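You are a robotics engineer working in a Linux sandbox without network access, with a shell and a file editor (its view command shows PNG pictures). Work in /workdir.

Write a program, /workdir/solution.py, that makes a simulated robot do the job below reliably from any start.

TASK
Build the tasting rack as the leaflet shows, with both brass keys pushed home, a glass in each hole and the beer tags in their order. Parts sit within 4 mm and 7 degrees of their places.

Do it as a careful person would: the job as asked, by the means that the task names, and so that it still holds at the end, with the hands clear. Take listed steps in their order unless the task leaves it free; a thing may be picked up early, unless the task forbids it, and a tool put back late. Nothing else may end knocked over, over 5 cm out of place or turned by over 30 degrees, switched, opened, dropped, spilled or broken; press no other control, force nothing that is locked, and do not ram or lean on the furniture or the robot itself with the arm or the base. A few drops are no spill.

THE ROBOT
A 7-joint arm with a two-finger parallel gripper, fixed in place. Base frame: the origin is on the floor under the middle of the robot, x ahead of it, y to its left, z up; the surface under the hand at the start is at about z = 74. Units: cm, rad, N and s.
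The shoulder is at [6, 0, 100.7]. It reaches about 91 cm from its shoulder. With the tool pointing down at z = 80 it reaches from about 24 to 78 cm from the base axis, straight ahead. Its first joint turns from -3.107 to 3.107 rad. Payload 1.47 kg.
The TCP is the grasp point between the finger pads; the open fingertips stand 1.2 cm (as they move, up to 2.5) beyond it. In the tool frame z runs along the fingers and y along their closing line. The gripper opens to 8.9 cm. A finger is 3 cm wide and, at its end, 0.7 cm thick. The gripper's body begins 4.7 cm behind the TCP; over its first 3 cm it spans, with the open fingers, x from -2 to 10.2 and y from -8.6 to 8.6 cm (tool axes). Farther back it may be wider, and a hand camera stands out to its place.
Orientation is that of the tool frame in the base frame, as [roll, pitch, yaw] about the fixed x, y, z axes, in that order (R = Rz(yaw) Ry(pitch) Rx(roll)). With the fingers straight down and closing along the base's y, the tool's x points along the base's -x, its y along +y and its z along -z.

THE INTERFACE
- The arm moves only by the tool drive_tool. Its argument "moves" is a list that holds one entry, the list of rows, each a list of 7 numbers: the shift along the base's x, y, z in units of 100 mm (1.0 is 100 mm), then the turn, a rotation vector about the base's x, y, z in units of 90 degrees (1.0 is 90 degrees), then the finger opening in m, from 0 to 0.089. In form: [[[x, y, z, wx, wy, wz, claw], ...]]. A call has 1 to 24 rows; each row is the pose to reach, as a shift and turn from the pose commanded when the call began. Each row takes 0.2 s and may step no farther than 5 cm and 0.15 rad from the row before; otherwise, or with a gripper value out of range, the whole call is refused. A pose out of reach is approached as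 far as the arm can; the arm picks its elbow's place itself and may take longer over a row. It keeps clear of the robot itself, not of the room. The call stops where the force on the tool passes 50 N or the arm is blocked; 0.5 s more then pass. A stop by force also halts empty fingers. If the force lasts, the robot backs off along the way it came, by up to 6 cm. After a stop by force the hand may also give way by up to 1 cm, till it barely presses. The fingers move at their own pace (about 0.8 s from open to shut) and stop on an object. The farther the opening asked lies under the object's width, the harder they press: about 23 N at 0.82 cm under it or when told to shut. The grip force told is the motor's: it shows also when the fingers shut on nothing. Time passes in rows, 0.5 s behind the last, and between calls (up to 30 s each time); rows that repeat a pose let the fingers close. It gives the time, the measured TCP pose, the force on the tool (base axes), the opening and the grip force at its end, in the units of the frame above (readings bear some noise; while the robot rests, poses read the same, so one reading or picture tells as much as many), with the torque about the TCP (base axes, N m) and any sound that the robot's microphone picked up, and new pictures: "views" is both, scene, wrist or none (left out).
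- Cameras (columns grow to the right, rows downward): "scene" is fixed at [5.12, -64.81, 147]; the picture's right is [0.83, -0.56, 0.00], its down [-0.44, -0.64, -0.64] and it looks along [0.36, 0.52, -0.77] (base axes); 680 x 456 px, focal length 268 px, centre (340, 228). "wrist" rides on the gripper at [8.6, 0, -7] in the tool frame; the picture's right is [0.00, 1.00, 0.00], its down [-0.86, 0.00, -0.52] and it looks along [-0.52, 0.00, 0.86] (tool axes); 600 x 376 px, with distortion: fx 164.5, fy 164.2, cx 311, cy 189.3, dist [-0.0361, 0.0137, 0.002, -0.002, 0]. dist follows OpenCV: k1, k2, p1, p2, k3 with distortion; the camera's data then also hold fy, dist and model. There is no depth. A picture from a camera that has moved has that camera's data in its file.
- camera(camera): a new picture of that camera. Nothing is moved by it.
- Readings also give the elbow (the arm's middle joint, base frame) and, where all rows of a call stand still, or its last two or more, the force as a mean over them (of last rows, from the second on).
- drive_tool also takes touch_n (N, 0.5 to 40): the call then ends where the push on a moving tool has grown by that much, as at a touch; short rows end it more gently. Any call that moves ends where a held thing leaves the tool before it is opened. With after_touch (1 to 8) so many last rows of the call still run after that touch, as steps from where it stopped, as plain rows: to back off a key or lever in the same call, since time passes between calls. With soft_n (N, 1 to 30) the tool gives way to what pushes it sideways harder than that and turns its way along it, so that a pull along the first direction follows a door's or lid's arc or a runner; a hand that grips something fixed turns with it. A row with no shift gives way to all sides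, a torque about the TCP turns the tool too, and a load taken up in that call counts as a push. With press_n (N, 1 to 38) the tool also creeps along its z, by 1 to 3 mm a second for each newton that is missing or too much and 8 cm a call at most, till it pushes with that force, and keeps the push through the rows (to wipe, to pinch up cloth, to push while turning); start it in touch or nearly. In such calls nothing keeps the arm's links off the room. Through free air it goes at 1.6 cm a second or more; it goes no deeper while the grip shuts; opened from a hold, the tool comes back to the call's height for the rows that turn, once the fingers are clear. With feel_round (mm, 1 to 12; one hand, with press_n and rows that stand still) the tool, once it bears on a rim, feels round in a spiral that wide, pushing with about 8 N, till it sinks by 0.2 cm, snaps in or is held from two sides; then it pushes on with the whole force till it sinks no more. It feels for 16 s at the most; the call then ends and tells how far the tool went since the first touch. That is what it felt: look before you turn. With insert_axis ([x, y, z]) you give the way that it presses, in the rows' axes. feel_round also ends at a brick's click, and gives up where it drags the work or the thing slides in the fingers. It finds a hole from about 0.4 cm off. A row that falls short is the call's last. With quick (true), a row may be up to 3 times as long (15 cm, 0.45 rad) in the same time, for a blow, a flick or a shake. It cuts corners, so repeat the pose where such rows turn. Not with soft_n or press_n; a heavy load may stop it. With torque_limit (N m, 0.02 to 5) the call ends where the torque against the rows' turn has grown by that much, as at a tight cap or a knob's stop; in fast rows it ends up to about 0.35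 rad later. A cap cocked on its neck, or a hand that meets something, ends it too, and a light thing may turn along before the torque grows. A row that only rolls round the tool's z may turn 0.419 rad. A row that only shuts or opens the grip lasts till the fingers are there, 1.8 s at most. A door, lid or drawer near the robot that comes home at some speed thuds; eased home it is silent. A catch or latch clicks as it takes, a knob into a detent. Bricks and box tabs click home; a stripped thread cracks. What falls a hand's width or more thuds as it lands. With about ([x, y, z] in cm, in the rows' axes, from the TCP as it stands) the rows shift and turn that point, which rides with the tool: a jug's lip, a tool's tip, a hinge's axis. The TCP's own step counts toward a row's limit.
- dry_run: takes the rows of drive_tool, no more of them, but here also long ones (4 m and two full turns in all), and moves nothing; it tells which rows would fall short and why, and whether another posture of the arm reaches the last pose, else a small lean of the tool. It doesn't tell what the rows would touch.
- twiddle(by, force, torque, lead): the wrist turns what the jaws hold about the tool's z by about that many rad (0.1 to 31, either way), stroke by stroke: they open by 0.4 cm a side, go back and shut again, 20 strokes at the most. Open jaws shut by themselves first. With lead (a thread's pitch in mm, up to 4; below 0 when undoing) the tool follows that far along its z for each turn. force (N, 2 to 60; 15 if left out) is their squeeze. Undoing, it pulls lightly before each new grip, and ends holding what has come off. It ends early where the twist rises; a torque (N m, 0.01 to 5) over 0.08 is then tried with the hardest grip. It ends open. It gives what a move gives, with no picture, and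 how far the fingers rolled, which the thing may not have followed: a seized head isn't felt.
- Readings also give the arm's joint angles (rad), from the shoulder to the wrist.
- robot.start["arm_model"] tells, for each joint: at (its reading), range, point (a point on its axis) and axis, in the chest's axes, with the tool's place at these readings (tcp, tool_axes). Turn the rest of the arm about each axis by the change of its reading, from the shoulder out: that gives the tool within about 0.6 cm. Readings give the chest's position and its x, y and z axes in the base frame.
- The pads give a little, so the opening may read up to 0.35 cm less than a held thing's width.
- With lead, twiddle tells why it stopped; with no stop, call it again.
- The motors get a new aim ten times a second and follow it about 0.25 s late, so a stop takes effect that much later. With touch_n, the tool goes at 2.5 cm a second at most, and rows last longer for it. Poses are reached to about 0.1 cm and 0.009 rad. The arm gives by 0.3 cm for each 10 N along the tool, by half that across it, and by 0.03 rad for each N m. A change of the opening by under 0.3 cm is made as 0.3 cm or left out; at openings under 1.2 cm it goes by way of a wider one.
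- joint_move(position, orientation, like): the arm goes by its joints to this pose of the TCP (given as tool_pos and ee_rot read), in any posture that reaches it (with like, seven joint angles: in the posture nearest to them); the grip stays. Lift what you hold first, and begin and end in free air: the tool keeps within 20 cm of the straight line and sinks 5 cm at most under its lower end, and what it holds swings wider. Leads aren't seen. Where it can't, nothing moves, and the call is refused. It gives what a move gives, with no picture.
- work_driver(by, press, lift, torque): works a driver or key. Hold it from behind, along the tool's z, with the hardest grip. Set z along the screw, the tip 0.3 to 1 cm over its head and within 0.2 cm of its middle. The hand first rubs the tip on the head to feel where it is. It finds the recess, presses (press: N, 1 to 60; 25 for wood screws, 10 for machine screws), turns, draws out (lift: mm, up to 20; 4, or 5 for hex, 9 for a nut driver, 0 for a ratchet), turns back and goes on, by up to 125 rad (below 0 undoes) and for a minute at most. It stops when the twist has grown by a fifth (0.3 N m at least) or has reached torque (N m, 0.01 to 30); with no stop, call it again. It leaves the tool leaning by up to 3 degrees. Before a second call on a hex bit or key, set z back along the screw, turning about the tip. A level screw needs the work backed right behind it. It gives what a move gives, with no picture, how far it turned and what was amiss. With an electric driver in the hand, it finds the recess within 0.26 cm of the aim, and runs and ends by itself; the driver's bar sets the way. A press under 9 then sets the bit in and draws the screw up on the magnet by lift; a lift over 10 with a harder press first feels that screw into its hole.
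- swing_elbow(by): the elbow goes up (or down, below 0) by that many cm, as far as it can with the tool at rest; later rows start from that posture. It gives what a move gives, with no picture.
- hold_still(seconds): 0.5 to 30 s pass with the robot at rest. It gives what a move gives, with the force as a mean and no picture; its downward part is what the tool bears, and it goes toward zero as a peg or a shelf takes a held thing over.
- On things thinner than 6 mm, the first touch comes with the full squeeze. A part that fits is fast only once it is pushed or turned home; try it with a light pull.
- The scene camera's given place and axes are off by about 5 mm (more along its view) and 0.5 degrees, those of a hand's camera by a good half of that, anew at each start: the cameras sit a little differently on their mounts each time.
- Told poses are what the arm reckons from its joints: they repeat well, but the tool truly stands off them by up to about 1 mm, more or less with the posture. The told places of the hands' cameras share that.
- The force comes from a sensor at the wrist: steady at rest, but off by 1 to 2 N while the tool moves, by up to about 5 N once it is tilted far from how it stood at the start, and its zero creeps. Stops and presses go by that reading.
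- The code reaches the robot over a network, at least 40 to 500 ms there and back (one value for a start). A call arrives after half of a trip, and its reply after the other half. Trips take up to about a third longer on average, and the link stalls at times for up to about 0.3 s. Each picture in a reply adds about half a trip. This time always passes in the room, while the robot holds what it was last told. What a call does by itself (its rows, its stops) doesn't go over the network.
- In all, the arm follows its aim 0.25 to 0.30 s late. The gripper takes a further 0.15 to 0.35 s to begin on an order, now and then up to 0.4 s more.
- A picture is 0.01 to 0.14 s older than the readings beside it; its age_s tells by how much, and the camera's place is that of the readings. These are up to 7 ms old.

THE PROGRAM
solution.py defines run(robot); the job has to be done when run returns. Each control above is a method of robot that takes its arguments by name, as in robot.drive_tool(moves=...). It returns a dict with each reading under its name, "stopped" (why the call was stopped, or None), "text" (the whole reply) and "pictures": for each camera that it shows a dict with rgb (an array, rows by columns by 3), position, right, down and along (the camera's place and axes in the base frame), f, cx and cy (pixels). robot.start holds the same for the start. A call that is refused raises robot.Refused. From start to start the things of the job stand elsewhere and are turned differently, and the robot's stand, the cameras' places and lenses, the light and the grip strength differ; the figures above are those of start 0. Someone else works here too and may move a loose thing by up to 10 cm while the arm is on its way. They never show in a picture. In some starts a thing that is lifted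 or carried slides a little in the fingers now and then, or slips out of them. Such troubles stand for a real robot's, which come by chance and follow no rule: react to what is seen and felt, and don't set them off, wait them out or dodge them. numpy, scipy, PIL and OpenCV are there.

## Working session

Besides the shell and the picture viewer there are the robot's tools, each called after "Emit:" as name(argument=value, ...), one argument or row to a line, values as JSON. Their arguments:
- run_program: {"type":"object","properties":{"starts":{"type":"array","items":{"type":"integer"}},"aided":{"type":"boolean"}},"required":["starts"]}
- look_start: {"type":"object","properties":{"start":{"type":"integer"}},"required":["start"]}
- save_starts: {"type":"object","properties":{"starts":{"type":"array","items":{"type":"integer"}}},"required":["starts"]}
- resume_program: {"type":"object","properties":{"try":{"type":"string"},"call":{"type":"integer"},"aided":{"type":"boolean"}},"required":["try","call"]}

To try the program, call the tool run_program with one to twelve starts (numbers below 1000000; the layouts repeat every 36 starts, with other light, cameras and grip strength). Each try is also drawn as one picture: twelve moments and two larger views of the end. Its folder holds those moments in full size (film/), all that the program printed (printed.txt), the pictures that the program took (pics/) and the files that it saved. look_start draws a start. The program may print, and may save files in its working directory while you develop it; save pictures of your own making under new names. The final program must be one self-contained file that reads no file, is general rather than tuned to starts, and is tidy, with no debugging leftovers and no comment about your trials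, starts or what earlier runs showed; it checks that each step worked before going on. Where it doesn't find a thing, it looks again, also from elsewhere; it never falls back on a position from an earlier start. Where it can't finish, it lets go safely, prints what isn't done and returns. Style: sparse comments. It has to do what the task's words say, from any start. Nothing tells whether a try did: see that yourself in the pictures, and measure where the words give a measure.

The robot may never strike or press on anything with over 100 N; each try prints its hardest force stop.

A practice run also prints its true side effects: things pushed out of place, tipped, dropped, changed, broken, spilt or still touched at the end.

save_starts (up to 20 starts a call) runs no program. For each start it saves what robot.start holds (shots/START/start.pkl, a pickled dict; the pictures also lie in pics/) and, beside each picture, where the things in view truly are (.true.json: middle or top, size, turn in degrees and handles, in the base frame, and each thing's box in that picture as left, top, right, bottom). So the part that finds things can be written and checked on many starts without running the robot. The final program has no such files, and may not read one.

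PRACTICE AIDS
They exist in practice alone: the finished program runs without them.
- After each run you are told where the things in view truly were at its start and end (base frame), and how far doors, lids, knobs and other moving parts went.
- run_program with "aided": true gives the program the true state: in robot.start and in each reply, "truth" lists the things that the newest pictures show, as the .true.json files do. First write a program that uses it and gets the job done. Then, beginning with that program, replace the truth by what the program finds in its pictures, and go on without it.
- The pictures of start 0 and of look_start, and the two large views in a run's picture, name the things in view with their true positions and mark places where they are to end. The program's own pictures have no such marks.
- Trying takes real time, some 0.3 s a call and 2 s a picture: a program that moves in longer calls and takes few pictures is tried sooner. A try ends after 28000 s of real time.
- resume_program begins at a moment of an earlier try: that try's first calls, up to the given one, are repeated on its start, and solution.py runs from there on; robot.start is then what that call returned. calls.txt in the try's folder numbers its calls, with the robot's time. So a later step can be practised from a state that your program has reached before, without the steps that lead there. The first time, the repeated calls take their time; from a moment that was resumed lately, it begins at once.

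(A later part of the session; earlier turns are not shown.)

Emit:
run_program(
  starts=[0,1,2,5,6,9,14,15,16,17,18,29],
  aided=true,
)

```text
start 0: the program ran to its end; ended at 20 s after 18 calls; force stops 0; side effects: none; picture: runs/008_start0/film.png
truly, at the start (base frame, cm): flight paddle middle [46.3, 2.3, 75.1], turned -88.0 degrees; rack leg middle [45.8, 49.1, 78.9], turned -113.0 degrees; brass key middle [58.2, -7.0, 74.9], turned 56.0 degrees; rack leg middle [55.0, 45.2, 78.9], turned -113.0 degrees; brass key middle [35.6, -21.8, 74.9], turned 105.0 degrees; glass deck middle [30.3, 11.6, 74.6], turned -91.0 degrees; flight glass middle [46.2, -38.6, 78.8], turned -157.0 degrees; pilsner tag middle [51.6, 39.0, 76.6], turned -113.0 degrees; flight glass middle [26.7, -28.9, 78.8], turned 7.0 degrees; wheat tag middle [40.0, 43.9, 76.6], turned -113.0 degrees; flight glass middle [48.3, -28.6, 78.8], turned -18.0 degrees; pale ale tag middle [55.4, 37.4, 76.6], turned -113.0 degrees; flight glass middle [69.9, -29.8, 78.8], turned -89.0 degrees; amber tag middle [43.8, 42.3, 76.6], turned -113.0 degrees; flight glass middle [61.2, -25.0, 78.8], turned 139.0 degrees; stout tag middle [47.7, 40.7, 76.6], turned -113.0 degrees
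truly, at the end (base frame, cm): flight paddle middle [46.3, 2.3, 75.1], turned -88.0 degrees; rack leg middle [45.8, 49.1, 78.9], turned -113.0 degrees; brass key middle [58.2, -7.0, 74.9], turned 56.0 degrees; rack leg middle [55.0, 45.2, 78.9], turned -113.0 degrees; brass key middle [35.6, -21.8, 74.9], turned 105.0 degrees; glass deck middle [30.3, 11.6, 74.6], turned -91.0 degrees; flight glass middle [46.2, -38.6, 78.8], turned -157.0 degrees; pilsner tag middle [51.6, 39.0, 76.6], turned -113.0 degrees; flight glass middle [26.7, -28.9, 78.8], turned 7.0 degrees; wheat tag middle [40.0, 43.9, 76.6], turned -113.0 degrees; flight glass middle [48.3, -28.6, 78.8], turned -18.0 degrees; pale ale tag middle [55.4, 37.4, 76.6], turned -113.0 degrees; flight glass middle [69.9, -29.8, 78.8], turned -89.0 degrees; amber tag middle [43.8, 42.3, 76.6], turned -113.0 degrees; flight glass middle [61.2, -25.0, 78.8], turned 139.0 degrees; stout tag middle [47.7, 40.7, 76.6], turned -113.0 degrees
True [-0.202 -0.606 -0.005  2.473  0.     0.726 -0.005]
True [ 0.637 -0.288  0.017  2.344  0.014  0.539 -0.01 ]
True [ 0.056 -0.937 -0.005  2.766 -0.003  0.763 -0.005]
True [-3.98e-01 -8.70e-02 -4.20e-02  2.15e+00 -2.00e-03  5.25e-01 -2.00e-03]
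False [-3.98e-01 -8.70e-02 -4.20e-02  2.15e+00 -2.00e-03  5.25e-01 -2.00e-03]
None [ 0.398 -0.44  -0.335  2.646 -0.176  0.922 -1.862]
None [-0.302 -0.442  0.351  2.648  0.188  0.916  1.852]

start 1: the program ran to its end; ended at 25 s after 18 calls; force stops 0; side effects: none; picture: runs/008_start1/film.png
truly, at the start (base frame, cm): flight paddle middle [62.9, -8.5, 75.1], turned -85.0 degrees; rack leg middle [54.4, 32.3, 78.9], turned -105.0 degrees; brass key middle [49.9, -47.2, 74.9], turned 15.0 degrees; rack leg middle [64.0, 29.8, 78.9], turned -105.0 degrees; brass key middle [40.6, -39.3, 74.9], turned -6.0 degrees; glass deck middle [49.4, -4.9, 74.6], turned -89.0 degrees; flight glass middle [48.0, -30.2, 78.8], turned -52.0 degrees; pilsner tag middle [61.4, 23.2, 76.6], turned -105.0 degrees; flight glass middle [58.4, -42.8, 78.8], turned 36.0 degrees; wheat tag middle [49.3, 26.5, 76.6], turned -105.0 degrees; flight glass middle [49.7, -38.9, 78.8], turned 26.0 degrees; pale ale tag middle [65.5, 22.1, 76.6], turned -105.0 degrees; flight glass middle [79.5, -32.8, 78.8], turned 54.0 degrees; amber tag middle [53.3, 25.4, 76.6], turned -105.0 degrees; flight glass middle [42.9, -51.0, 78.8], turned 73.0 degrees; stout tag middle [57.4, 24.3, 76.6], turned -105.0 degrees
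truly, at the end (base frame, cm): flight paddle middle [62.9, -8.5, 75.1], turned -85.0 degrees; rack leg middle [54.4, 32.3, 78.9], turned -105.0 degrees; brass key middle [49.9, -47.2, 74.9], turned 15.0 degrees; rack leg middle [64.0, 29.8, 78.9], turned -105.0 degrees; brass key middle [40.6, -39.3, 74.9], turned -6.0 degrees; glass deck middle [49.4, -4.9, 74.6], turned -89.0 degrees; flight glass middle [48.0, -30.2, 78.8], turned -52.0 degrees; pilsner tag middle [61.4, 23.2, 76.6], turned -105.0 degrees; flight glass middle [58.4, -42.8, 78.8], turned 36.0 degrees; wheat tag middle [49.3, 26.5, 76.6], turned -105.0 degrees; flight glass middle [49.7, -38.9, 78.8], turned 26.0 degrees; pale ale tag middle [65.5, 22.1, 76.6], turned -105.0 degrees; flight glass middle [79.5, -32.8, 78.8], turned 54.0 degrees; amber tag middle [53.3, 25.4, 76.6], turned -105.0 degrees; flight glass middle [42.9, -51.0, 78.8], turned 73.0 degrees; stout tag middle [57.4, 24.3, 76.6], turned -105.0 degrees
True [-0.387 -0.606 -0.009  2.475 -0.012  0.724  0.007]
True [ 0.438 -0.288  0.012  2.344  0.012  0.541 -0.01 ]
True [-1.430e-01 -9.370e-01 -5.000e-03  2.765e+00 -5.000e-03  7.630e-01
  2.000e-03]
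True [-0.621 -0.082 -0.028  2.14   0.009  0.538 -0.01 ]
False [-0.621 -0.082 -0.028  2.14   0.009  0.538 -0.01 ]
None [-0.253  0.159  0.108  2.047 -0.019  0.937 -1.99 ]
None [ 0.033  0.159 -0.188  2.051  0.037  0.932  1.976]

start 2: the program ran to its end; ended at 23 s after 18 calls; force stops 0; side effects: none; picture: runs/008_start2/film.png
truly, at the start (base frame, cm): flight paddle middle [55.0, 24.3, 75.1], turned 140.0 degrees; rack leg middle [27.6, 49.3, 78.9], turned -48.0 degrees; brass key middle [85.9, 13.0, 74.9], turned 15.0 degrees; rack leg middle [35.1, 56.0, 78.9], turned -48.0 degrees; brass key middle [74.4, -7.7, 74.9], turned -100.0 degrees; glass deck middle [32.5, 28.0, 74.6], turned -45.0 degrees; flight glass middle [34.2, 13.8, 78.8], turned 15.0 degrees; pilsner tag middle [39.2, 50.3, 76.6], turned -48.0 degrees; flight glass middle [64.4, -6.8, 78.8], turned 103.0 degrees; wheat tag middle [29.8, 41.9, 76.6], turned -48.0 degrees; flight glass middle [69.6, -15.3, 78.8], turned 140.0 degrees; pale ale tag middle [42.3, 53.1, 76.6], turned -48.0 degrees; flight glass middle [88.1, -0.1, 78.8], turned -17.0 degrees; amber tag middle [32.9, 44.7, 76.6], turned -48.0 degrees; flight glass middle [77.5, 3.1, 78.8], turned 63.0 degrees; stout tag middle [36.0, 47.5, 76.6], turned -48.0 degrees
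truly, at the end (base frame, cm): flight paddle middle [55.0, 24.3, 75.1], turned 140.0 degrees; rack leg middle [27.6, 49.3, 78.9], turned -48.0 degrees; brass key middle [85.9, 13.0, 74.9], turned 15.0 degrees; rack leg middle [35.1, 56.0, 78.9], turned -48.0 degrees; brass key middle [74.4, -7.7, 74.9], turned -100.0 degrees; glass deck middle [32.5, 28.0, 74.6], turned -45.0 degrees; flight glass middle [34.2, 13.8, 78.8], turned 15.0 degrees; pilsner tag middle [39.2, 50.3, 76.6], turned -48.0 degrees; flight glass middle [64.4, -6.8, 78.8], turned 103.0 degrees; wheat tag middle [29.8, 41.9, 76.6], turned -48.0 degrees; flight glass middle [69.6, -15.3, 78.8], turned 140.0 degrees; pale ale tag middle [42.3, 53.1, 76.6], turned -48.0 degrees; flight glass middle [88.1, -0.1, 78.8], turned -17.0 degrees; amber tag middle [32.9, 44.7, 76.6], turned -48.0 degrees; flight glass middle [77.5, 3.1, 78.8], turned 63.0 degrees; stout tag middle [36.0, 47.5, 76.6], turned -48.0 degrees
True [ 0.393 -0.607  0.007  2.478  0.009  0.721 -0.01 ]
True [ 1.028e+00 -2.840e-01  3.300e-02  2.339e+00  1.000e-02  5.460e-01
 -2.000e-03]
True [ 4.570e-01 -9.370e-01 -2.000e-03  2.766e+00  7.000e-03  7.610e-01
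 -1.200e-02]
True [-0.005 -0.084 -0.035  2.142  0.     0.536 -0.005]
True [-0.429 -0.756 -0.01   2.681 -0.012  0.665  0.007]
None [ 0.312  0.07   0.152  2.161 -0.016  0.911 -1.993]
None [ 4.220e-01  7.000e-02  3.700e-02  2.161e+00 -2.000e-03  9.110e-01
  2.002e+00]

start 5: the program ran to its end; ended at 23 s after 18 calls; force stops 0; side effects: none; picture: runs/008_start5/film.png
truly, at the start (base frame, cm): flight paddle middle [44.7, 38.6, 75.1], turned -44.0 degrees; rack leg middle [10.0, 68.6, 78.9], turned -41.0 degrees; brass key middle [59.3, 43.0, 74.9], turned 123.0 degrees; rack leg middle [16.6, 76.1, 78.9], turned -41.0 degrees; brass key middle [60.0, 5.2, 74.9], turned -36.0 degrees; glass deck middle [27.6, 35.7, 74.6], turned -40.0 degrees; flight glass middle [52.1, 10.5, 78.8], turned -63.0 degrees; pilsner tag middle [21.3, 70.9, 76.6], turned -41.0 degrees; flight glass middle [75.1, 32.4, 78.8], turned -80.0 degrees; wheat tag middle [13.0, 61.4, 76.6], turned -41.0 degrees; flight glass middle [64.5, 10.9, 78.8], turned 129.0 degrees; pale ale tag middle [24.1, 74.0, 76.6], turned -41.0 degrees; flight glass middle [44.7, 5.0, 78.8], turned 0.0 degrees; amber tag middle [15.8, 64.6, 76.6], turned -41.0 degrees; flight glass middle [68.2, 22.2, 78.8], turned 82.0 degrees; stout tag middle [18.6, 67.7, 76.6], turned -41.0 degrees
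truly, at the end (base frame, cm): flight paddle middle [44.7, 38.6, 75.1], turned -44.0 degrees; rack leg middle [10.0, 68.6, 78.9], turned -41.0 degrees; brass key middle [59.3, 43.0, 74.9], turned 123.0 degrees; rack leg middle [16.6, 76.1, 78.9], turned -41.0 degrees; brass key middle [60.0, 5.2, 74.9], turned -36.0 degrees; glass deck middle [27.6, 35.7, 74.6], turned -40.0 degrees; flight glass middle [52.1, 10.5, 78.8], turned -63.0 degrees; pilsner tag middle [21.3, 70.9, 76.6], turned -41.0 degrees; flight glass middle [75.1, 32.4, 78.8], turned -80.0 degrees; wheat tag middle [13.0, 61.4, 76.6], turned -41.0 degrees; flight glass middle [64.5, 10.9, 78.8], turned 129.0 degrees; pale ale tag middle [24.1, 74.0, 76.6], turned -41.0 degrees; flight glass middle [44.7, 5.0, 78.8], turned 0.0 degrees; amber tag middle [15.8, 64.6, 76.6], turned -41.0 degrees; flight glass middle [68.2, 22.2, 78.8], turned 82.0 degrees; stout tag middle [18.6, 67.7, 76.6], turned -41.0 degrees
True [ 0.386 -0.607  0.01   2.478  0.014  0.719 -0.012]
True [ 1.363 -0.284  0.021  2.342  0.012  0.536 -0.009]
True [ 0.773 -0.941  0.007  2.768  0.017  0.763 -0.016]
True [ 3.090e-01 -8.600e-02 -2.400e-02  2.145e+00  0.000e+00  5.340e-01
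  2.000e-03]
True [-1.100e-01 -7.490e-01 -5.000e-03  2.674e+00 -2.000e-03  6.680e-01
  0.000e+00]
None [ 0.634  0.072  0.152  2.159 -0.009  0.911 -1.995]
None [ 0.719  0.072  0.066  2.157 -0.007  0.915  2.007]

start 6: the program ran to its end; ended at 24 s after 18 calls; force stops 0; side effects: none; picture: runs/008_start6/film.png
truly, at the start (base frame, cm): flight paddle middle [53.6, 33.4, 75.1], turned -39.0 degrees; rack leg middle [20.7, 56.1, 78.9], turned -32.0 degrees; brass key middle [79.0, 6.0, 74.9], turned -86.0 degrees; rack leg middle [26.1, 64.6, 78.9], turned -32.0 degrees; brass key middle [71.7, 9.0, 74.9], turned 141.0 degrees; glass deck middle [44.1, 15.8, 74.6], turned -31.0 degrees; flight glass middle [65.7, -0.4, 78.8], turned -82.0 degrees; pilsner tag middle [31.6, 60.1, 76.6], turned -32.0 degrees; flight glass middle [72.5, -5.8, 78.8], turned -60.0 degrees; wheat tag middle [24.8, 49.5, 76.6], turned -32.0 degrees; flight glass middle [88.1, 0.6, 78.8], turned 156.0 degrees; pale ale tag middle [33.8, 63.7, 76.6], turned -32.0 degrees; flight glass middle [67.0, -16.3, 78.8], turned 161.0 degrees; amber tag middle [27.0, 53.0, 76.6], turned -32.0 degrees; flight glass middle [82.1, -11.1, 78.8], turned 159.0 degrees; stout tag middle [29.3, 56.6, 76.6], turned -32.0 degrees
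truly, at the end (base frame, cm): flight paddle middle [53.6, 33.4, 75.1], turned -39.0 degrees; rack leg middle [20.7, 56.1, 78.9], turned -32.0 degrees; rack leg middle [26.1, 64.6, 78.9], turned -32.0 degrees; glass deck middle [44.1, 15.8, 74.6], turned -31.0 degrees; flight glass middle [65.7, -0.4, 78.8], turned -82.0 degrees; pilsner tag middle [31.6, 60.1, 76.6], turned -32.0 degrees; flight glass middle [72.5, -5.8, 78.8], turned -60.0 degrees; wheat tag middle [24.8, 49.5, 76.6], turned -32.0 degrees; pale ale tag middle [33.8, 63.7, 76.6], turned -32.0 degrees; flight glass middle [67.0, -16.3, 78.8], turned 161.0 degrees; amber tag middle [27.0, 53.0, 76.6], turned -32.0 degrees; flight glass middle [82.1, -11.1, 78.8], turned 159.0 degrees; stout tag middle [29.3, 56.6, 76.6], turned -32.0 degrees; leaflet middle [72.9, 48.0, 87.3], turned -55.0 degrees; slotted block middle [26.8, 58.2, 74.8], turned -32.0 degrees
True [ 3.910e-01 -6.070e-01  7.000e-03  2.478e+00  3.000e-03  7.170e-01
 -2.000e-03]
True [ 1.182 -0.286  0.028  2.342  0.014  0.541 -0.009]
True [ 0.62  -0.932 -0.005  2.763 -0.01   0.763  0.007]
True [ 0.122 -0.084 -0.01   2.142  0.005  0.538  0.   ]
True [-0.283 -0.756 -0.005  2.683 -0.007  0.66   0.009]
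None [ 0.41   0.183  0.213  2.023 -0.045  0.939 -1.969]
None [ 0.682  0.178 -0.073  2.025  0.017  0.937  1.99 ]

start 9: the program ran to its end; ended at 27 s after 18 calls; force stops 0; side effects: none; picture: runs/008_start9/film.png
truly, at the start (base frame, cm): flight paddle middle [50.8, 35.9, 75.1], turned -43.0 degrees; rack leg middle [15.5, 60.4, 78.9], turned -43.0 degrees; brass key middle [39.8, 30.4, 74.9], turned -175.0 degrees; rack leg middle [22.4, 67.7, 78.9], turned -43.0 degrees; brass key middle [68.7, 32.4, 74.9], turned 126.0 degrees; glass deck middle [21.8, 32.6, 74.6], turned -37.0 degrees; flight glass middle [57.1, -2.7, 78.8], turned -45.0 degrees; pilsner tag middle [26.9, 62.3, 76.6], turned -43.0 degrees; flight glass middle [73.6, 12.1, 78.8], turned -92.0 degrees; wheat tag middle [18.3, 53.1, 76.6], turned -43.0 degrees; flight glass middle [73.5, -7.3, 78.8], turned 45.0 degrees; pale ale tag middle [29.8, 65.4, 76.6], turned -43.0 degrees; flight glass middle [58.8, 7.0, 78.8], turned 121.0 degrees; amber tag middle [21.1, 56.2, 76.6], turned -43.0 degrees; flight glass middle [66.4, 1.5, 78.8], turned 126.0 degrees; stout tag middle [24.0, 59.3, 76.6], turned -43.0 degrees
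truly, at the end (base frame, cm): flight paddle middle [50.8, 35.9, 75.1], turned -43.0 degrees; rack leg middle [15.5, 60.4, 78.9], turned -43.0 degrees; brass key middle [39.8, 30.4, 74.9], turned -175.0 degrees; rack leg middle [22.4, 67.7, 78.9], turned -43.0 degrees; brass key middle [68.7, 32.4, 74.9], turned 126.0 degrees; glass deck middle [21.8, 32.6, 74.6], turned -37.0 degrees; pilsner tag middle [26.9, 62.3, 76.6], turned -43.0 degrees; wheat tag middle [18.3, 53.1, 76.6], turned -43.0 degrees; flight glass middle [73.5, -7.3, 78.8], turned 45.0 degrees; pale ale tag middle [29.8, 65.4, 76.6], turned -43.0 degrees; amber tag middle [21.1, 56.2, 76.6], turned -43.0 degrees; stout tag middle [24.0, 59.3, 76.6], turned -43.0 degrees; leaflet middle [68.0, 51.4, 87.3], turned -45.0 degrees; slotted block middle [21.8, 61.3, 74.8], turned -43.0 degrees
True [ 0.391 -0.606  0.007  2.477  0.009  0.719 -0.007]
True [ 1.246 -0.288  0.026  2.346  0.014  0.536 -0.009]
True [ 0.667 -0.934  0.009  2.761  0.009  0.766 -0.007]
True [ 0.188 -0.082 -0.012  2.136  0.     0.543 -0.003]
True [-0.22  -0.757  0.     2.681 -0.009  0.665  0.012]
None [ 0.51   0.154  0.173  2.056 -0.033  0.932 -1.976]
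None [ 0.731  0.152 -0.059  2.056  0.012  0.93   1.991]

start 14: the program ran to its end; ended at 23 s after 18 calls; force stops 0; side effects: none; picture: runs/008_start14/film.png
truly, at the start (base frame, cm): flight paddle middle [50.9, -15.6, 75.1], turned -89.0 degrees; rack leg middle [53.4, 22.6, 78.9], turned -69.0 degrees; brass key middle [28.2, -31.0, 74.9], turned -148.0 degrees; rack leg middle [62.8, 26.1, 78.9], turned -69.0 degrees; brass key middle [41.2, -41.3, 74.9], turned 25.0 degrees; glass deck middle [38.5, -15.7, 74.6], turned 85.0 degrees; flight glass middle [38.1, -48.6, 78.8], turned 131.0 degrees; pilsner tag middle [64.5, 19.3, 76.6], turned -69.0 degrees; flight glass middle [46.3, -68.0, 78.8], turned -167.0 degrees; wheat tag middle [52.7, 14.8, 76.6], turned -69.0 degrees; flight glass middle [77.6, -45.7, 78.8], turned -116.0 degrees; pale ale tag middle [68.4, 20.8, 76.6], turned -69.0 degrees; flight glass middle [53.3, -47.5, 78.8], turned 74.0 degrees; amber tag middle [56.6, 16.3, 76.6], turned -69.0 degrees; flight glass middle [62.0, -39.1, 78.8], turned -95.0 degrees; stout tag middle [60.6, 17.8, 76.6], turned -69.0 degrees
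truly, at the end (base frame, cm): flight paddle middle [50.9, -15.6, 75.1], turned -89.0 degrees; rack leg middle [53.4, 22.6, 78.9], turned -69.0 degrees; brass key middle [28.2, -31.0, 74.9], turned -148.0 degrees; rack leg middle [62.8, 26.1, 78.9], turned -69.0 degrees; brass key middle [41.2, -41.3, 74.9], turned 25.0 degrees; glass deck middle [38.5, -15.7, 74.6], turned 85.0 degrees; flight glass middle [38.1, -48.6, 78.8], turned 131.0 degrees; pilsner tag middle [64.5, 19.3, 76.6], turned -69.0 degrees; flight glass middle [46.3, -68.0, 78.8], turned -167.0 degrees; wheat tag middle [52.7, 14.8, 76.6], turned -69.0 degrees; flight glass middle [77.6, -45.7, 78.8], turned -116.0 degrees; pale ale tag middle [68.4, 20.8, 76.6], turned -69.0 degrees; flight glass middle [53.3, -47.5, 78.8], turned 74.0 degrees; amber tag middle [56.6, 16.3, 76.6], turned -69.0 degrees; flight glass middle [62.0, -39.1, 78.8], turned -95.0 degrees; stout tag middle [60.6, 17.8, 76.6], turned -69.0 degrees
True [ 0.236 -0.606 -0.017  2.475 -0.012  0.724  0.01 ]
True [ 0.262 -0.284  0.005  2.344 -0.007  0.536  0.009]
True [-0.326 -0.939 -0.01   2.768 -0.005  0.759  0.003]
True [-0.792 -0.082 -0.042  2.145 -0.007  0.529  0.005]
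False [-0.792 -0.082 -0.042  2.145 -0.007  0.529  0.005]
None [-0.161 -0.161 -0.169  2.417 -0.035  0.881 -1.974]
None [-0.452 -0.161  0.112  2.421  0.026  0.878  1.981]

start 15: the program ran to its end; ended at 23 s after 18 calls; force stops 0; side effects: none; picture: runs/008_start15/film.png
truly, at the start (base frame, cm): flight paddle middle [53.7, 38.1, 75.1], turned -46.0 degrees; rack leg middle [14.1, 51.0, 78.9], turned -39.0 degrees; brass key middle [81.6, 29.7, 74.9], turned -19.0 degrees; rack leg middle [20.4, 58.7, 78.9], turned -39.0 degrees; brass key middle [63.7, 4.1, 74.9], turned 140.0 degrees; glass deck middle [43.9, 27.0, 74.6], turned -50.0 degrees; flight glass middle [69.7, 8.1, 78.8], turned -154.0 degrees; pilsner tag middle [25.4, 53.7, 76.6], turned -39.0 degrees; flight glass middle [79.1, -2.3, 78.8], turned 15.0 degrees; wheat tag middle [17.4, 43.9, 76.6], turned -39.0 degrees; flight glass middle [42.3, 13.0, 78.8], turned 93.0 degrees; pale ale tag middle [28.0, 56.9, 76.6], turned -39.0 degrees; flight glass middle [76.3, 13.2, 78.8], turned 140.0 degrees; amber tag middle [20.1, 47.2, 76.6], turned -39.0 degrees; flight glass middle [78.5, 35.9, 78.8], turned -52.0 degrees; stout tag middle [22.7, 50.4, 76.6], turned -39.0 degrees
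truly, at the end (base frame, cm): flight paddle middle [53.7, 38.1, 75.1], turned -46.0 degrees; rack leg middle [14.1, 51.0, 78.9], turned -39.0 degrees; brass key middle [81.6, 29.7, 74.9], turned -19.0 degrees; rack leg middle [20.4, 58.7, 78.9], turned -39.0 degrees; glass deck middle [43.9, 27.0, 74.6], turned -50.0 degrees; pilsner tag middle [25.4, 53.7, 76.6], turned -39.0 degrees; wheat tag middle [17.4, 43.9, 76.6], turned -39.0 degrees; flight glass middle [42.3, 13.0, 78.8], turned 93.0 degrees; pale ale tag middle [28.0, 56.9, 76.6], turned -39.0 degrees; flight glass middle [76.3, 13.2, 78.8], turned 140.0 degrees; amber tag middle [20.1, 47.2, 76.6], turned -39.0 degrees; flight glass middle [78.5, 35.9, 78.8], turned -52.0 degrees; stout tag middle [22.7, 50.4, 76.6], turned -39.0 degrees; leaflet middle [59.8, 60.2, 87.3], turned -50.0 degrees; slotted block middle [20.4, 52.3, 74.8], turned -39.0 degrees
True [ 0.257 -0.606  0.     2.477  0.     0.721  0.005]
True [ 1.241 -0.286  0.03   2.344  0.014  0.536 -0.014]
True [ 0.665 -0.935  0.007  2.766  0.01   0.757 -0.01 ]
True [ 1.780e-01 -8.200e-02 -2.000e-03  2.142e+00 -5.000e-03  5.380e-01
  3.000e-03]
True [-0.215 -0.756 -0.01   2.681 -0.01   0.665  0.009]
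None [ 0.431  0.272  0.264  1.908 -0.087  0.969 -1.946]
None [ 0.855  0.269 -0.199  1.904  0.065  0.972  1.962]

start 16: the program ran to its end; ended at 20 s after 18 calls; force stops 0; side effects: none; picture: runs/008_start16/film.png
truly, at the start (base frame, cm): flight paddle middle [47.5, 3.7, 75.1], turned -90.0 degrees; rack leg middle [42.1, 48.1, 78.9], turned -119.0 degrees; brass key middle [56.2, 1.3, 74.9], turned 113.0 degrees; rack leg middle [50.8, 43.2, 78.9], turned -119.0 degrees; brass key middle [29.6, -17.5, 74.9], turned -73.0 degrees; glass deck middle [29.5, 8.4, 74.6], turned 78.0 degrees; flight glass middle [57.8, -39.1, 78.8], turned -11.0 degrees; pilsner tag middle [46.7, 37.5, 76.6], turned -119.0 degrees; flight glass middle [47.5, -26.1, 78.8], turned 14.0 degrees; wheat tag middle [35.7, 43.7, 76.6], turned -119.0 degrees; flight glass middle [30.7, -29.2, 78.8], turned -48.0 degrees; pale ale tag middle [50.4, 35.5, 76.6], turned -119.0 degrees; flight glass middle [47.8, -35.1, 78.8], turned 98.0 degrees; amber tag middle [39.4, 41.6, 76.6], turned -119.0 degrees; flight glass middle [64.1, -28.9, 78.8], turned -65.0 degrees; stout tag middle [43.1, 39.6, 76.6], turned -119.0 degrees
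truly, at the end (base frame, cm): flight paddle middle [47.5, 3.7, 75.1], turned -90.0 degrees; rack leg middle [42.1, 48.1, 78.9], turned -119.0 degrees; brass key middle [56.2, 1.3, 74.9], turned 113.0 degrees; rack leg middle [50.8, 43.2, 78.9], turned -119.0 degrees; brass key middle [29.6, -17.5, 74.9], turned -73.0 degrees; glass deck middle [29.5, 8.4, 74.6], turned 78.0 degrees; flight glass middle [57.8, -39.1, 78.8], turned -11.0 degrees; pilsner tag middle [46.7, 37.5, 76.6], turned -119.0 degrees; wheat tag middle [35.7, 43.7, 76.6], turned -119.0 degrees; flight glass middle [30.7, -29.2, 78.8], turned -48.0 degrees; pale ale tag middle [50.4, 35.5, 76.6], turned -119.0 degrees; flight glass middle [47.8, -35.1, 78.8], turned 98.0 degrees; amber tag middle [39.4, 41.6, 76.6], turned -119.0 degrees; flight glass middle [64.1, -28.9, 78.8], turned -65.0 degrees; stout tag middle [43.1, 39.6, 76.6], turned -119.0 degrees; leaflet middle [69.4, 1.2, 87.3], turned -88.0 degrees
True [-0.386 -0.607 -0.012  2.475 -0.012  0.728  0.01 ]
True [ 0.667 -0.286  0.019  2.344  0.005  0.536 -0.003]
True [ 9.100e-02 -9.320e-01 -3.000e-03  2.763e+00 -2.000e-03  7.610e-01
 -2.000e-03]
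True [-3.650e-01 -8.400e-02 -4.700e-02  2.143e+00 -2.000e-03  5.340e-01
 -2.000e-03]
False [-3.650e-01 -8.400e-02 -4.700e-02  2.143e+00 -2.000e-03  5.340e-01
 -2.000e-03]
None [ 0.398 -0.382 -0.298  2.608 -0.145  0.904 -1.883]
None [-0.248 -0.387  0.332  2.609  0.159  0.902  1.878]

start 17: the program ran to its end; ended at 27 s after 18 calls; force stops 0; side effects: none; picture: runs/008_start17/film.png
truly, at the start (base frame, cm): flight paddle middle [38.5, -38.5, 75.1], turned -125.0 degrees; rack leg middle [64.5, -1.4, 78.9], turned -118.0 degrees; brass key middle [14.7, -58.4, 74.9], turned -73.0 degrees; rack leg middle [73.3, -6.1, 78.9], turned -118.0 degrees; brass key middle [3.2, -45.5, 74.9], turned -130.0 degrees; glass deck middle [25.8, -23.3, 74.6], turned -144.0 degrees; flight glass middle [1.6, -56.7, 78.8], turned -127.0 degrees; pilsner tag middle [69.3, -11.9, 76.6], turned -118.0 degrees; flight glass middle [4.3, -36.2, 78.8], turned 46.0 degrees; wheat tag middle [58.2, -5.9, 76.6], turned -118.0 degrees; flight glass middle [8.5, -49.4, 78.8], turned -30.0 degrees; pale ale tag middle [72.9, -13.9, 76.6], turned -118.0 degrees; flight glass middle [23.2, -73.4, 78.8], turned 11.0 degrees; amber tag middle [61.9, -7.9, 76.6], turned -118.0 degrees; flight glass middle [19.3, -64.2, 78.8], turned 149.0 degrees; stout tag middle [65.6, -9.9, 76.6], turned -118.0 degrees
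truly, at the end (base frame, cm): flight paddle middle [38.5, -38.5, 75.1], turned -125.0 degrees; rack leg middle [64.5, -1.4, 78.9], turned -118.0 degrees; brass key middle [14.7, -58.4, 74.9], turned -73.0 degrees; rack leg middle [73.3, -6.1, 78.9], turned -118.0 degrees; brass key middle [3.2, -45.5, 74.9], turned -130.0 degrees; glass deck middle [25.8, -23.3, 74.6], turned -144.0 degrees; flight glass middle [1.6, -56.7, 78.8], turned -127.0 degrees; pilsner tag middle [69.3, -11.9, 76.6], turned -118.0 degrees; flight glass middle [4.3, -36.2, 78.8], turned 46.0 degrees; wheat tag middle [58.2, -5.9, 76.6], turned -118.0 degrees; flight glass middle [8.5, -49.4, 78.8], turned -30.0 degrees; pale ale tag middle [72.9, -13.9, 76.6], turned -118.0 degrees; flight glass middle [23.2, -73.4, 78.8], turned 11.0 degrees; amber tag middle [61.9, -7.9, 76.6], turned -118.0 degrees; flight glass middle [19.3, -64.2, 78.8], turned 149.0 degrees; stout tag middle [65.6, -9.9, 76.6], turned -118.0 degrees
True [-2.760e-01 -6.060e-01 -2.000e-03  2.475e+00 -3.000e-03  7.230e-01
  2.000e-03]
True [-2.690e-01 -2.840e-01  0.000e+00  2.342e+00 -3.000e-03  5.380e-01
  2.000e-03]
False [-2.690e-01 -2.840e-01  0.000e+00  2.342e+00 -3.000e-03  5.380e-01
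  2.000e-03]
True [-1.349e+00 -8.600e-02 -2.300e-02  2.149e+00 -3.000e-03  5.240e-01
  2.000e-03]
True [-1.742 -0.756 -0.028  2.679 -0.03   0.665  0.021]
None [-0.763 -0.068 -0.106  2.321 -0.009  0.885 -2.   ]
None [-0.824 -0.063 -0.045  2.314 -0.003  0.892  2.005]

start 18: the program ran to its end; ended at 23 s after 18 calls; force stops 0; side effects: none; picture: runs/008_start18/film.png
truly, at the start (base frame, cm): flight paddle middle [47.8, 39.8, 75.1], turned 128.0 degrees; rack leg middle [11.1, 62.0, 78.9], turned -48.0 degrees; brass key middle [69.3, 20.6, 74.9], turned -73.0 degrees; rack leg middle [18.5, 68.7, 78.9], turned -48.0 degrees; brass key middle [88.2, 16.5, 74.9], turned -161.0 degrees; glass deck middle [31.2, 31.9, 74.6], turned 127.0 degrees; flight glass middle [76.7, 24.9, 78.8], turned -35.0 degrees; pilsner tag middle [22.6, 63.0, 76.6], turned -48.0 degrees; flight glass middle [83.3, 20.5, 78.8], turned -123.0 degrees; wheat tag middle [13.3, 54.5, 76.6], turned -48.0 degrees; flight glass middle [73.1, 14.2, 78.8], turned 56.0 degrees; pale ale tag middle [25.7, 65.8, 76.6], turned -48.0 degrees; flight glass middle [58.1, 6.6, 78.8], turned -119.0 degrees; amber tag middle [16.4, 57.4, 76.6], turned -48.0 degrees; flight glass middle [65.5, 0.2, 78.8], turned -21.0 degrees; stout tag middle [19.5, 60.2, 76.6], turned -48.0 degrees
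truly, at the end (base frame, cm): flight paddle middle [47.8, 39.8, 75.1], turned 128.0 degrees; rack leg middle [11.1, 62.0, 78.9], turned -48.0 degrees; brass key middle [69.3, 20.6, 74.9], turned -73.0 degrees; rack leg middle [18.5, 68.7, 78.9], turned -48.0 degrees; glass deck middle [31.2, 31.9, 74.6], turned 127.0 degrees; flight glass middle [76.7, 24.9, 78.8], turned -35.0 degrees; pilsner tag middle [22.6, 63.0, 76.6], turned -48.0 degrees; flight glass middle [83.3, 20.5, 78.8], turned -123.0 degrees; wheat tag middle [13.3, 54.5, 76.6], turned -48.0 degrees; flight glass middle [73.1, 14.2, 78.8], turned 56.0 degrees; pale ale tag middle [25.7, 65.8, 76.6], turned -48.0 degrees; amber tag middle [16.4, 57.4, 76.6], turned -48.0 degrees; stout tag middle [19.5, 60.2, 76.6], turned -48.0 degrees; leaflet middle [68.0, 57.2, 87.3], turned -43.0 degrees; slotted block middle [17.5, 62.4, 74.8], turned -48.0 degrees
True [ 4.700e-02 -6.060e-01  2.000e-03  2.478e+00  2.000e-03  7.190e-01
  0.000e+00]
True [ 1.354 -0.286  0.009  2.344  0.003  0.534 -0.003]
True [ 7.540e-01 -9.350e-01  2.000e-03  2.765e+00  1.200e-02  7.630e-01
 -1.200e-02]
True [ 2.53e-01 -8.70e-02  9.00e-03  2.15e+00  2.00e-03  5.27e-01  0.00e+00]
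True [-1.380e-01 -7.500e-01  2.000e-03  2.679e+00  0.000e+00  6.610e-01
  2.000e-03]
None [ 0.574  0.164  0.194  2.044 -0.035  0.934 -1.979]
None [ 0.81   0.162 -0.051  2.044  0.01   0.934  1.995]

start 29: the program ran to its end; ended at 21 s after 18 calls; force stops 0; side effects: none; picture: runs/008_start29/film.png
truly, at the start (base frame, cm): flight paddle middle [43.1, -12.7, 75.1], turned -92.0 degrees; rack leg middle [41.6, 31.1, 78.9], turned -96.0 degrees; brass key middle [29.4, -32.8, 74.9], turned 96.0 degrees; rack leg middle [51.5, 30.0, 78.9], turned -96.0 degrees; brass key middle [59.7, -53.5, 74.9], turned -30.0 degrees; glass deck middle [26.5, 5.2, 74.6], turned -92.0 degrees; flight glass middle [27.9, -25.8, 78.8], turned -81.0 degrees; pilsner tag middle [50.0, 23.1, 76.6], turned -96.0 degrees; flight glass middle [45.1, -63.4, 78.8], turned 1.0 degrees; wheat tag middle [37.4, 24.5, 76.6], turned -96.0 degrees; flight glass middle [47.7, -47.3, 78.8], turned 163.0 degrees; pale ale tag middle [54.1, 22.7, 76.6], turned -96.0 degrees; flight glass middle [63.0, -42.8, 78.8], turned 80.0 degrees; amber tag middle [41.6, 24.1, 76.6], turned -96.0 degrees; flight glass middle [39.8, -54.0, 78.8], turned 78.0 degrees; stout tag middle [45.8, 23.6, 76.6], turned -96.0 degrees
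truly, at the end (base frame, cm): flight paddle middle [43.1, -12.7, 75.1], turned -92.0 degrees; brass key middle [29.4, -32.8, 74.9], turned 96.0 degrees; rack leg middle [51.5, 30.0, 78.9], turned -96.0 degrees; brass key middle [59.7, -53.5, 74.9], turned -30.0 degrees; glass deck middle [26.5, 5.2, 74.6], turned -92.0 degrees; flight glass middle [27.9, -25.8, 78.8], turned -81.0 degrees; pilsner tag middle [50.0, 23.1, 76.6], turned -96.0 degrees; flight glass middle [45.1, -63.4, 78.8], turned 1.0 degrees; wheat tag middle [37.4, 24.5, 76.6], turned -96.0 degrees; flight glass middle [47.7, -47.3, 78.8], turned 163.0 degrees; pale ale tag middle [54.1, 22.7, 76.6], turned -96.0 degrees; flight glass middle [63.0, -42.8, 78.8], turned 80.0 degrees; amber tag middle [41.6, 24.1, 76.6], turned -96.0 degrees; flight glass middle [39.8, -54.0, 78.8], turned 78.0 degrees; stout tag middle [45.8, 23.6, 76.6], turned -96.0 degrees; leaflet middle [73.1, -11.3, 87.3], turned -84.0 degrees
True [-2.830e-01 -6.070e-01 -2.000e-03  2.478e+00 -2.000e-03  7.190e-01
 -3.000e-03]
True [ 0.264 -0.286  0.007  2.346 -0.003  0.534  0.003]
True [-0.323 -0.93  -0.003  2.758 -0.005  0.77   0.007]
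True [-0.782 -0.084 -0.045  2.145 -0.009  0.529  0.005]
False [-0.782 -0.084 -0.045  2.145 -0.009  0.529  0.005]
None [ 0.058 -0.49  -0.38   2.677 -0.22   0.937 -1.82 ]
None [-0.689 -0.483  0.353  2.676  0.199  0.937  1.836]
```

```bash
cd /workdir && ls && cat src/a_base.py src/b_parts.py
```

```text
dev.py
devlog.py
mot.py
pics
runs
shots
solution.py
src
start0
t1.py
t2.py
t3.py
t4.py
tab.py
util.py
v
"""Builds the tasting rack: legs, deck, brass keys, beer tags, glasses. Units: cm, rad, N."""
import itertools

import cv2
import numpy as np
from scipy.spatial.transform import Rotation

X, Y, Z = np.eye(3)


def turn(vec):
    return cv2.Rodrigues(np.asarray(vec, float))[0]


def turn_of(R):
    return Rotation.from_matrix(R[:3, :3]).as_rotvec()


def frame(pos=(0, 0, 0), R=None):
    T = np.eye(4)
    T[:3, 3] = pos
    if R is not None:
        T[:3, :3] = R
    return T


def flat(x, y, z, yaw):
    return frame((x, y, z), turn(Z * yaw))


def nudge(v):
    return frame(v[:3], turn(v[3:6]))


def inv(T):
    return frame(-T[:3, :3].T @ T[:3, 3], T[:3, :3].T)


def apply(T, P):
    return np.asarray(P, float) @ T[:3, :3].T + T[:3, 3]


def shifted(T, d):
    return frame(T[:3, 3] + d, T[:3, :3])


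def yaw_of(T):
    return np.arctan2(T[1, 0], T[0, 0])


def wrap(a, period=2 * np.pi):
    return (a + period / 2) % period - period / 2


def norm(v):
    return np.linalg.norm(v, axis=-1)


def unit(v):
    return v / (norm(v)[..., None] + 1e-12)

PIXEL_SHIFT = 0.0
MOUNT = frame((8.62, 0, -6.97), np.array([[0, -0.8554, -0.5179], [1, 0, 0], [0, -0.5179, 0.8554]]))


def tip_depth(width):
    """How far the fingertips stand beyond the TCP; they swing on 5.5 cm links."""
    return np.sqrt(5.5 ** 2 - (width / 2 - 0.9) ** 2) - 3.0


def hand_outline(width):
    """Convex pieces of the hand, in the tool frame, that cover it in the wrist picture."""
    tip, half = tip_depth(width), width / 2
    pieces = [[(x, y, z) for x in (-3.6, 3.6) for y in (-6.2, 6.2) for z in (-4.4, -7.5)]]
    for s in (-1, 1):
        knuckle = [(x, s * (half + y), tip - 4.4) for x in (-1.9, 1.9) for y in (-0.3, 2.6)]
        pieces.append(knuckle + [(x, s * (half + y), tip + z) for x, z in ((-1.9, -1), (1.9, -1), (-1.3, .35), (1.3, .35))
                                 for y in (-0.3, 1.1)])
        pieces.append(knuckle + [(x, s * y, -7.2) for x in (-1.9, 1.9) for y in (3, half + 5)])
    return [np.array(p, float) for p in pieces]
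```

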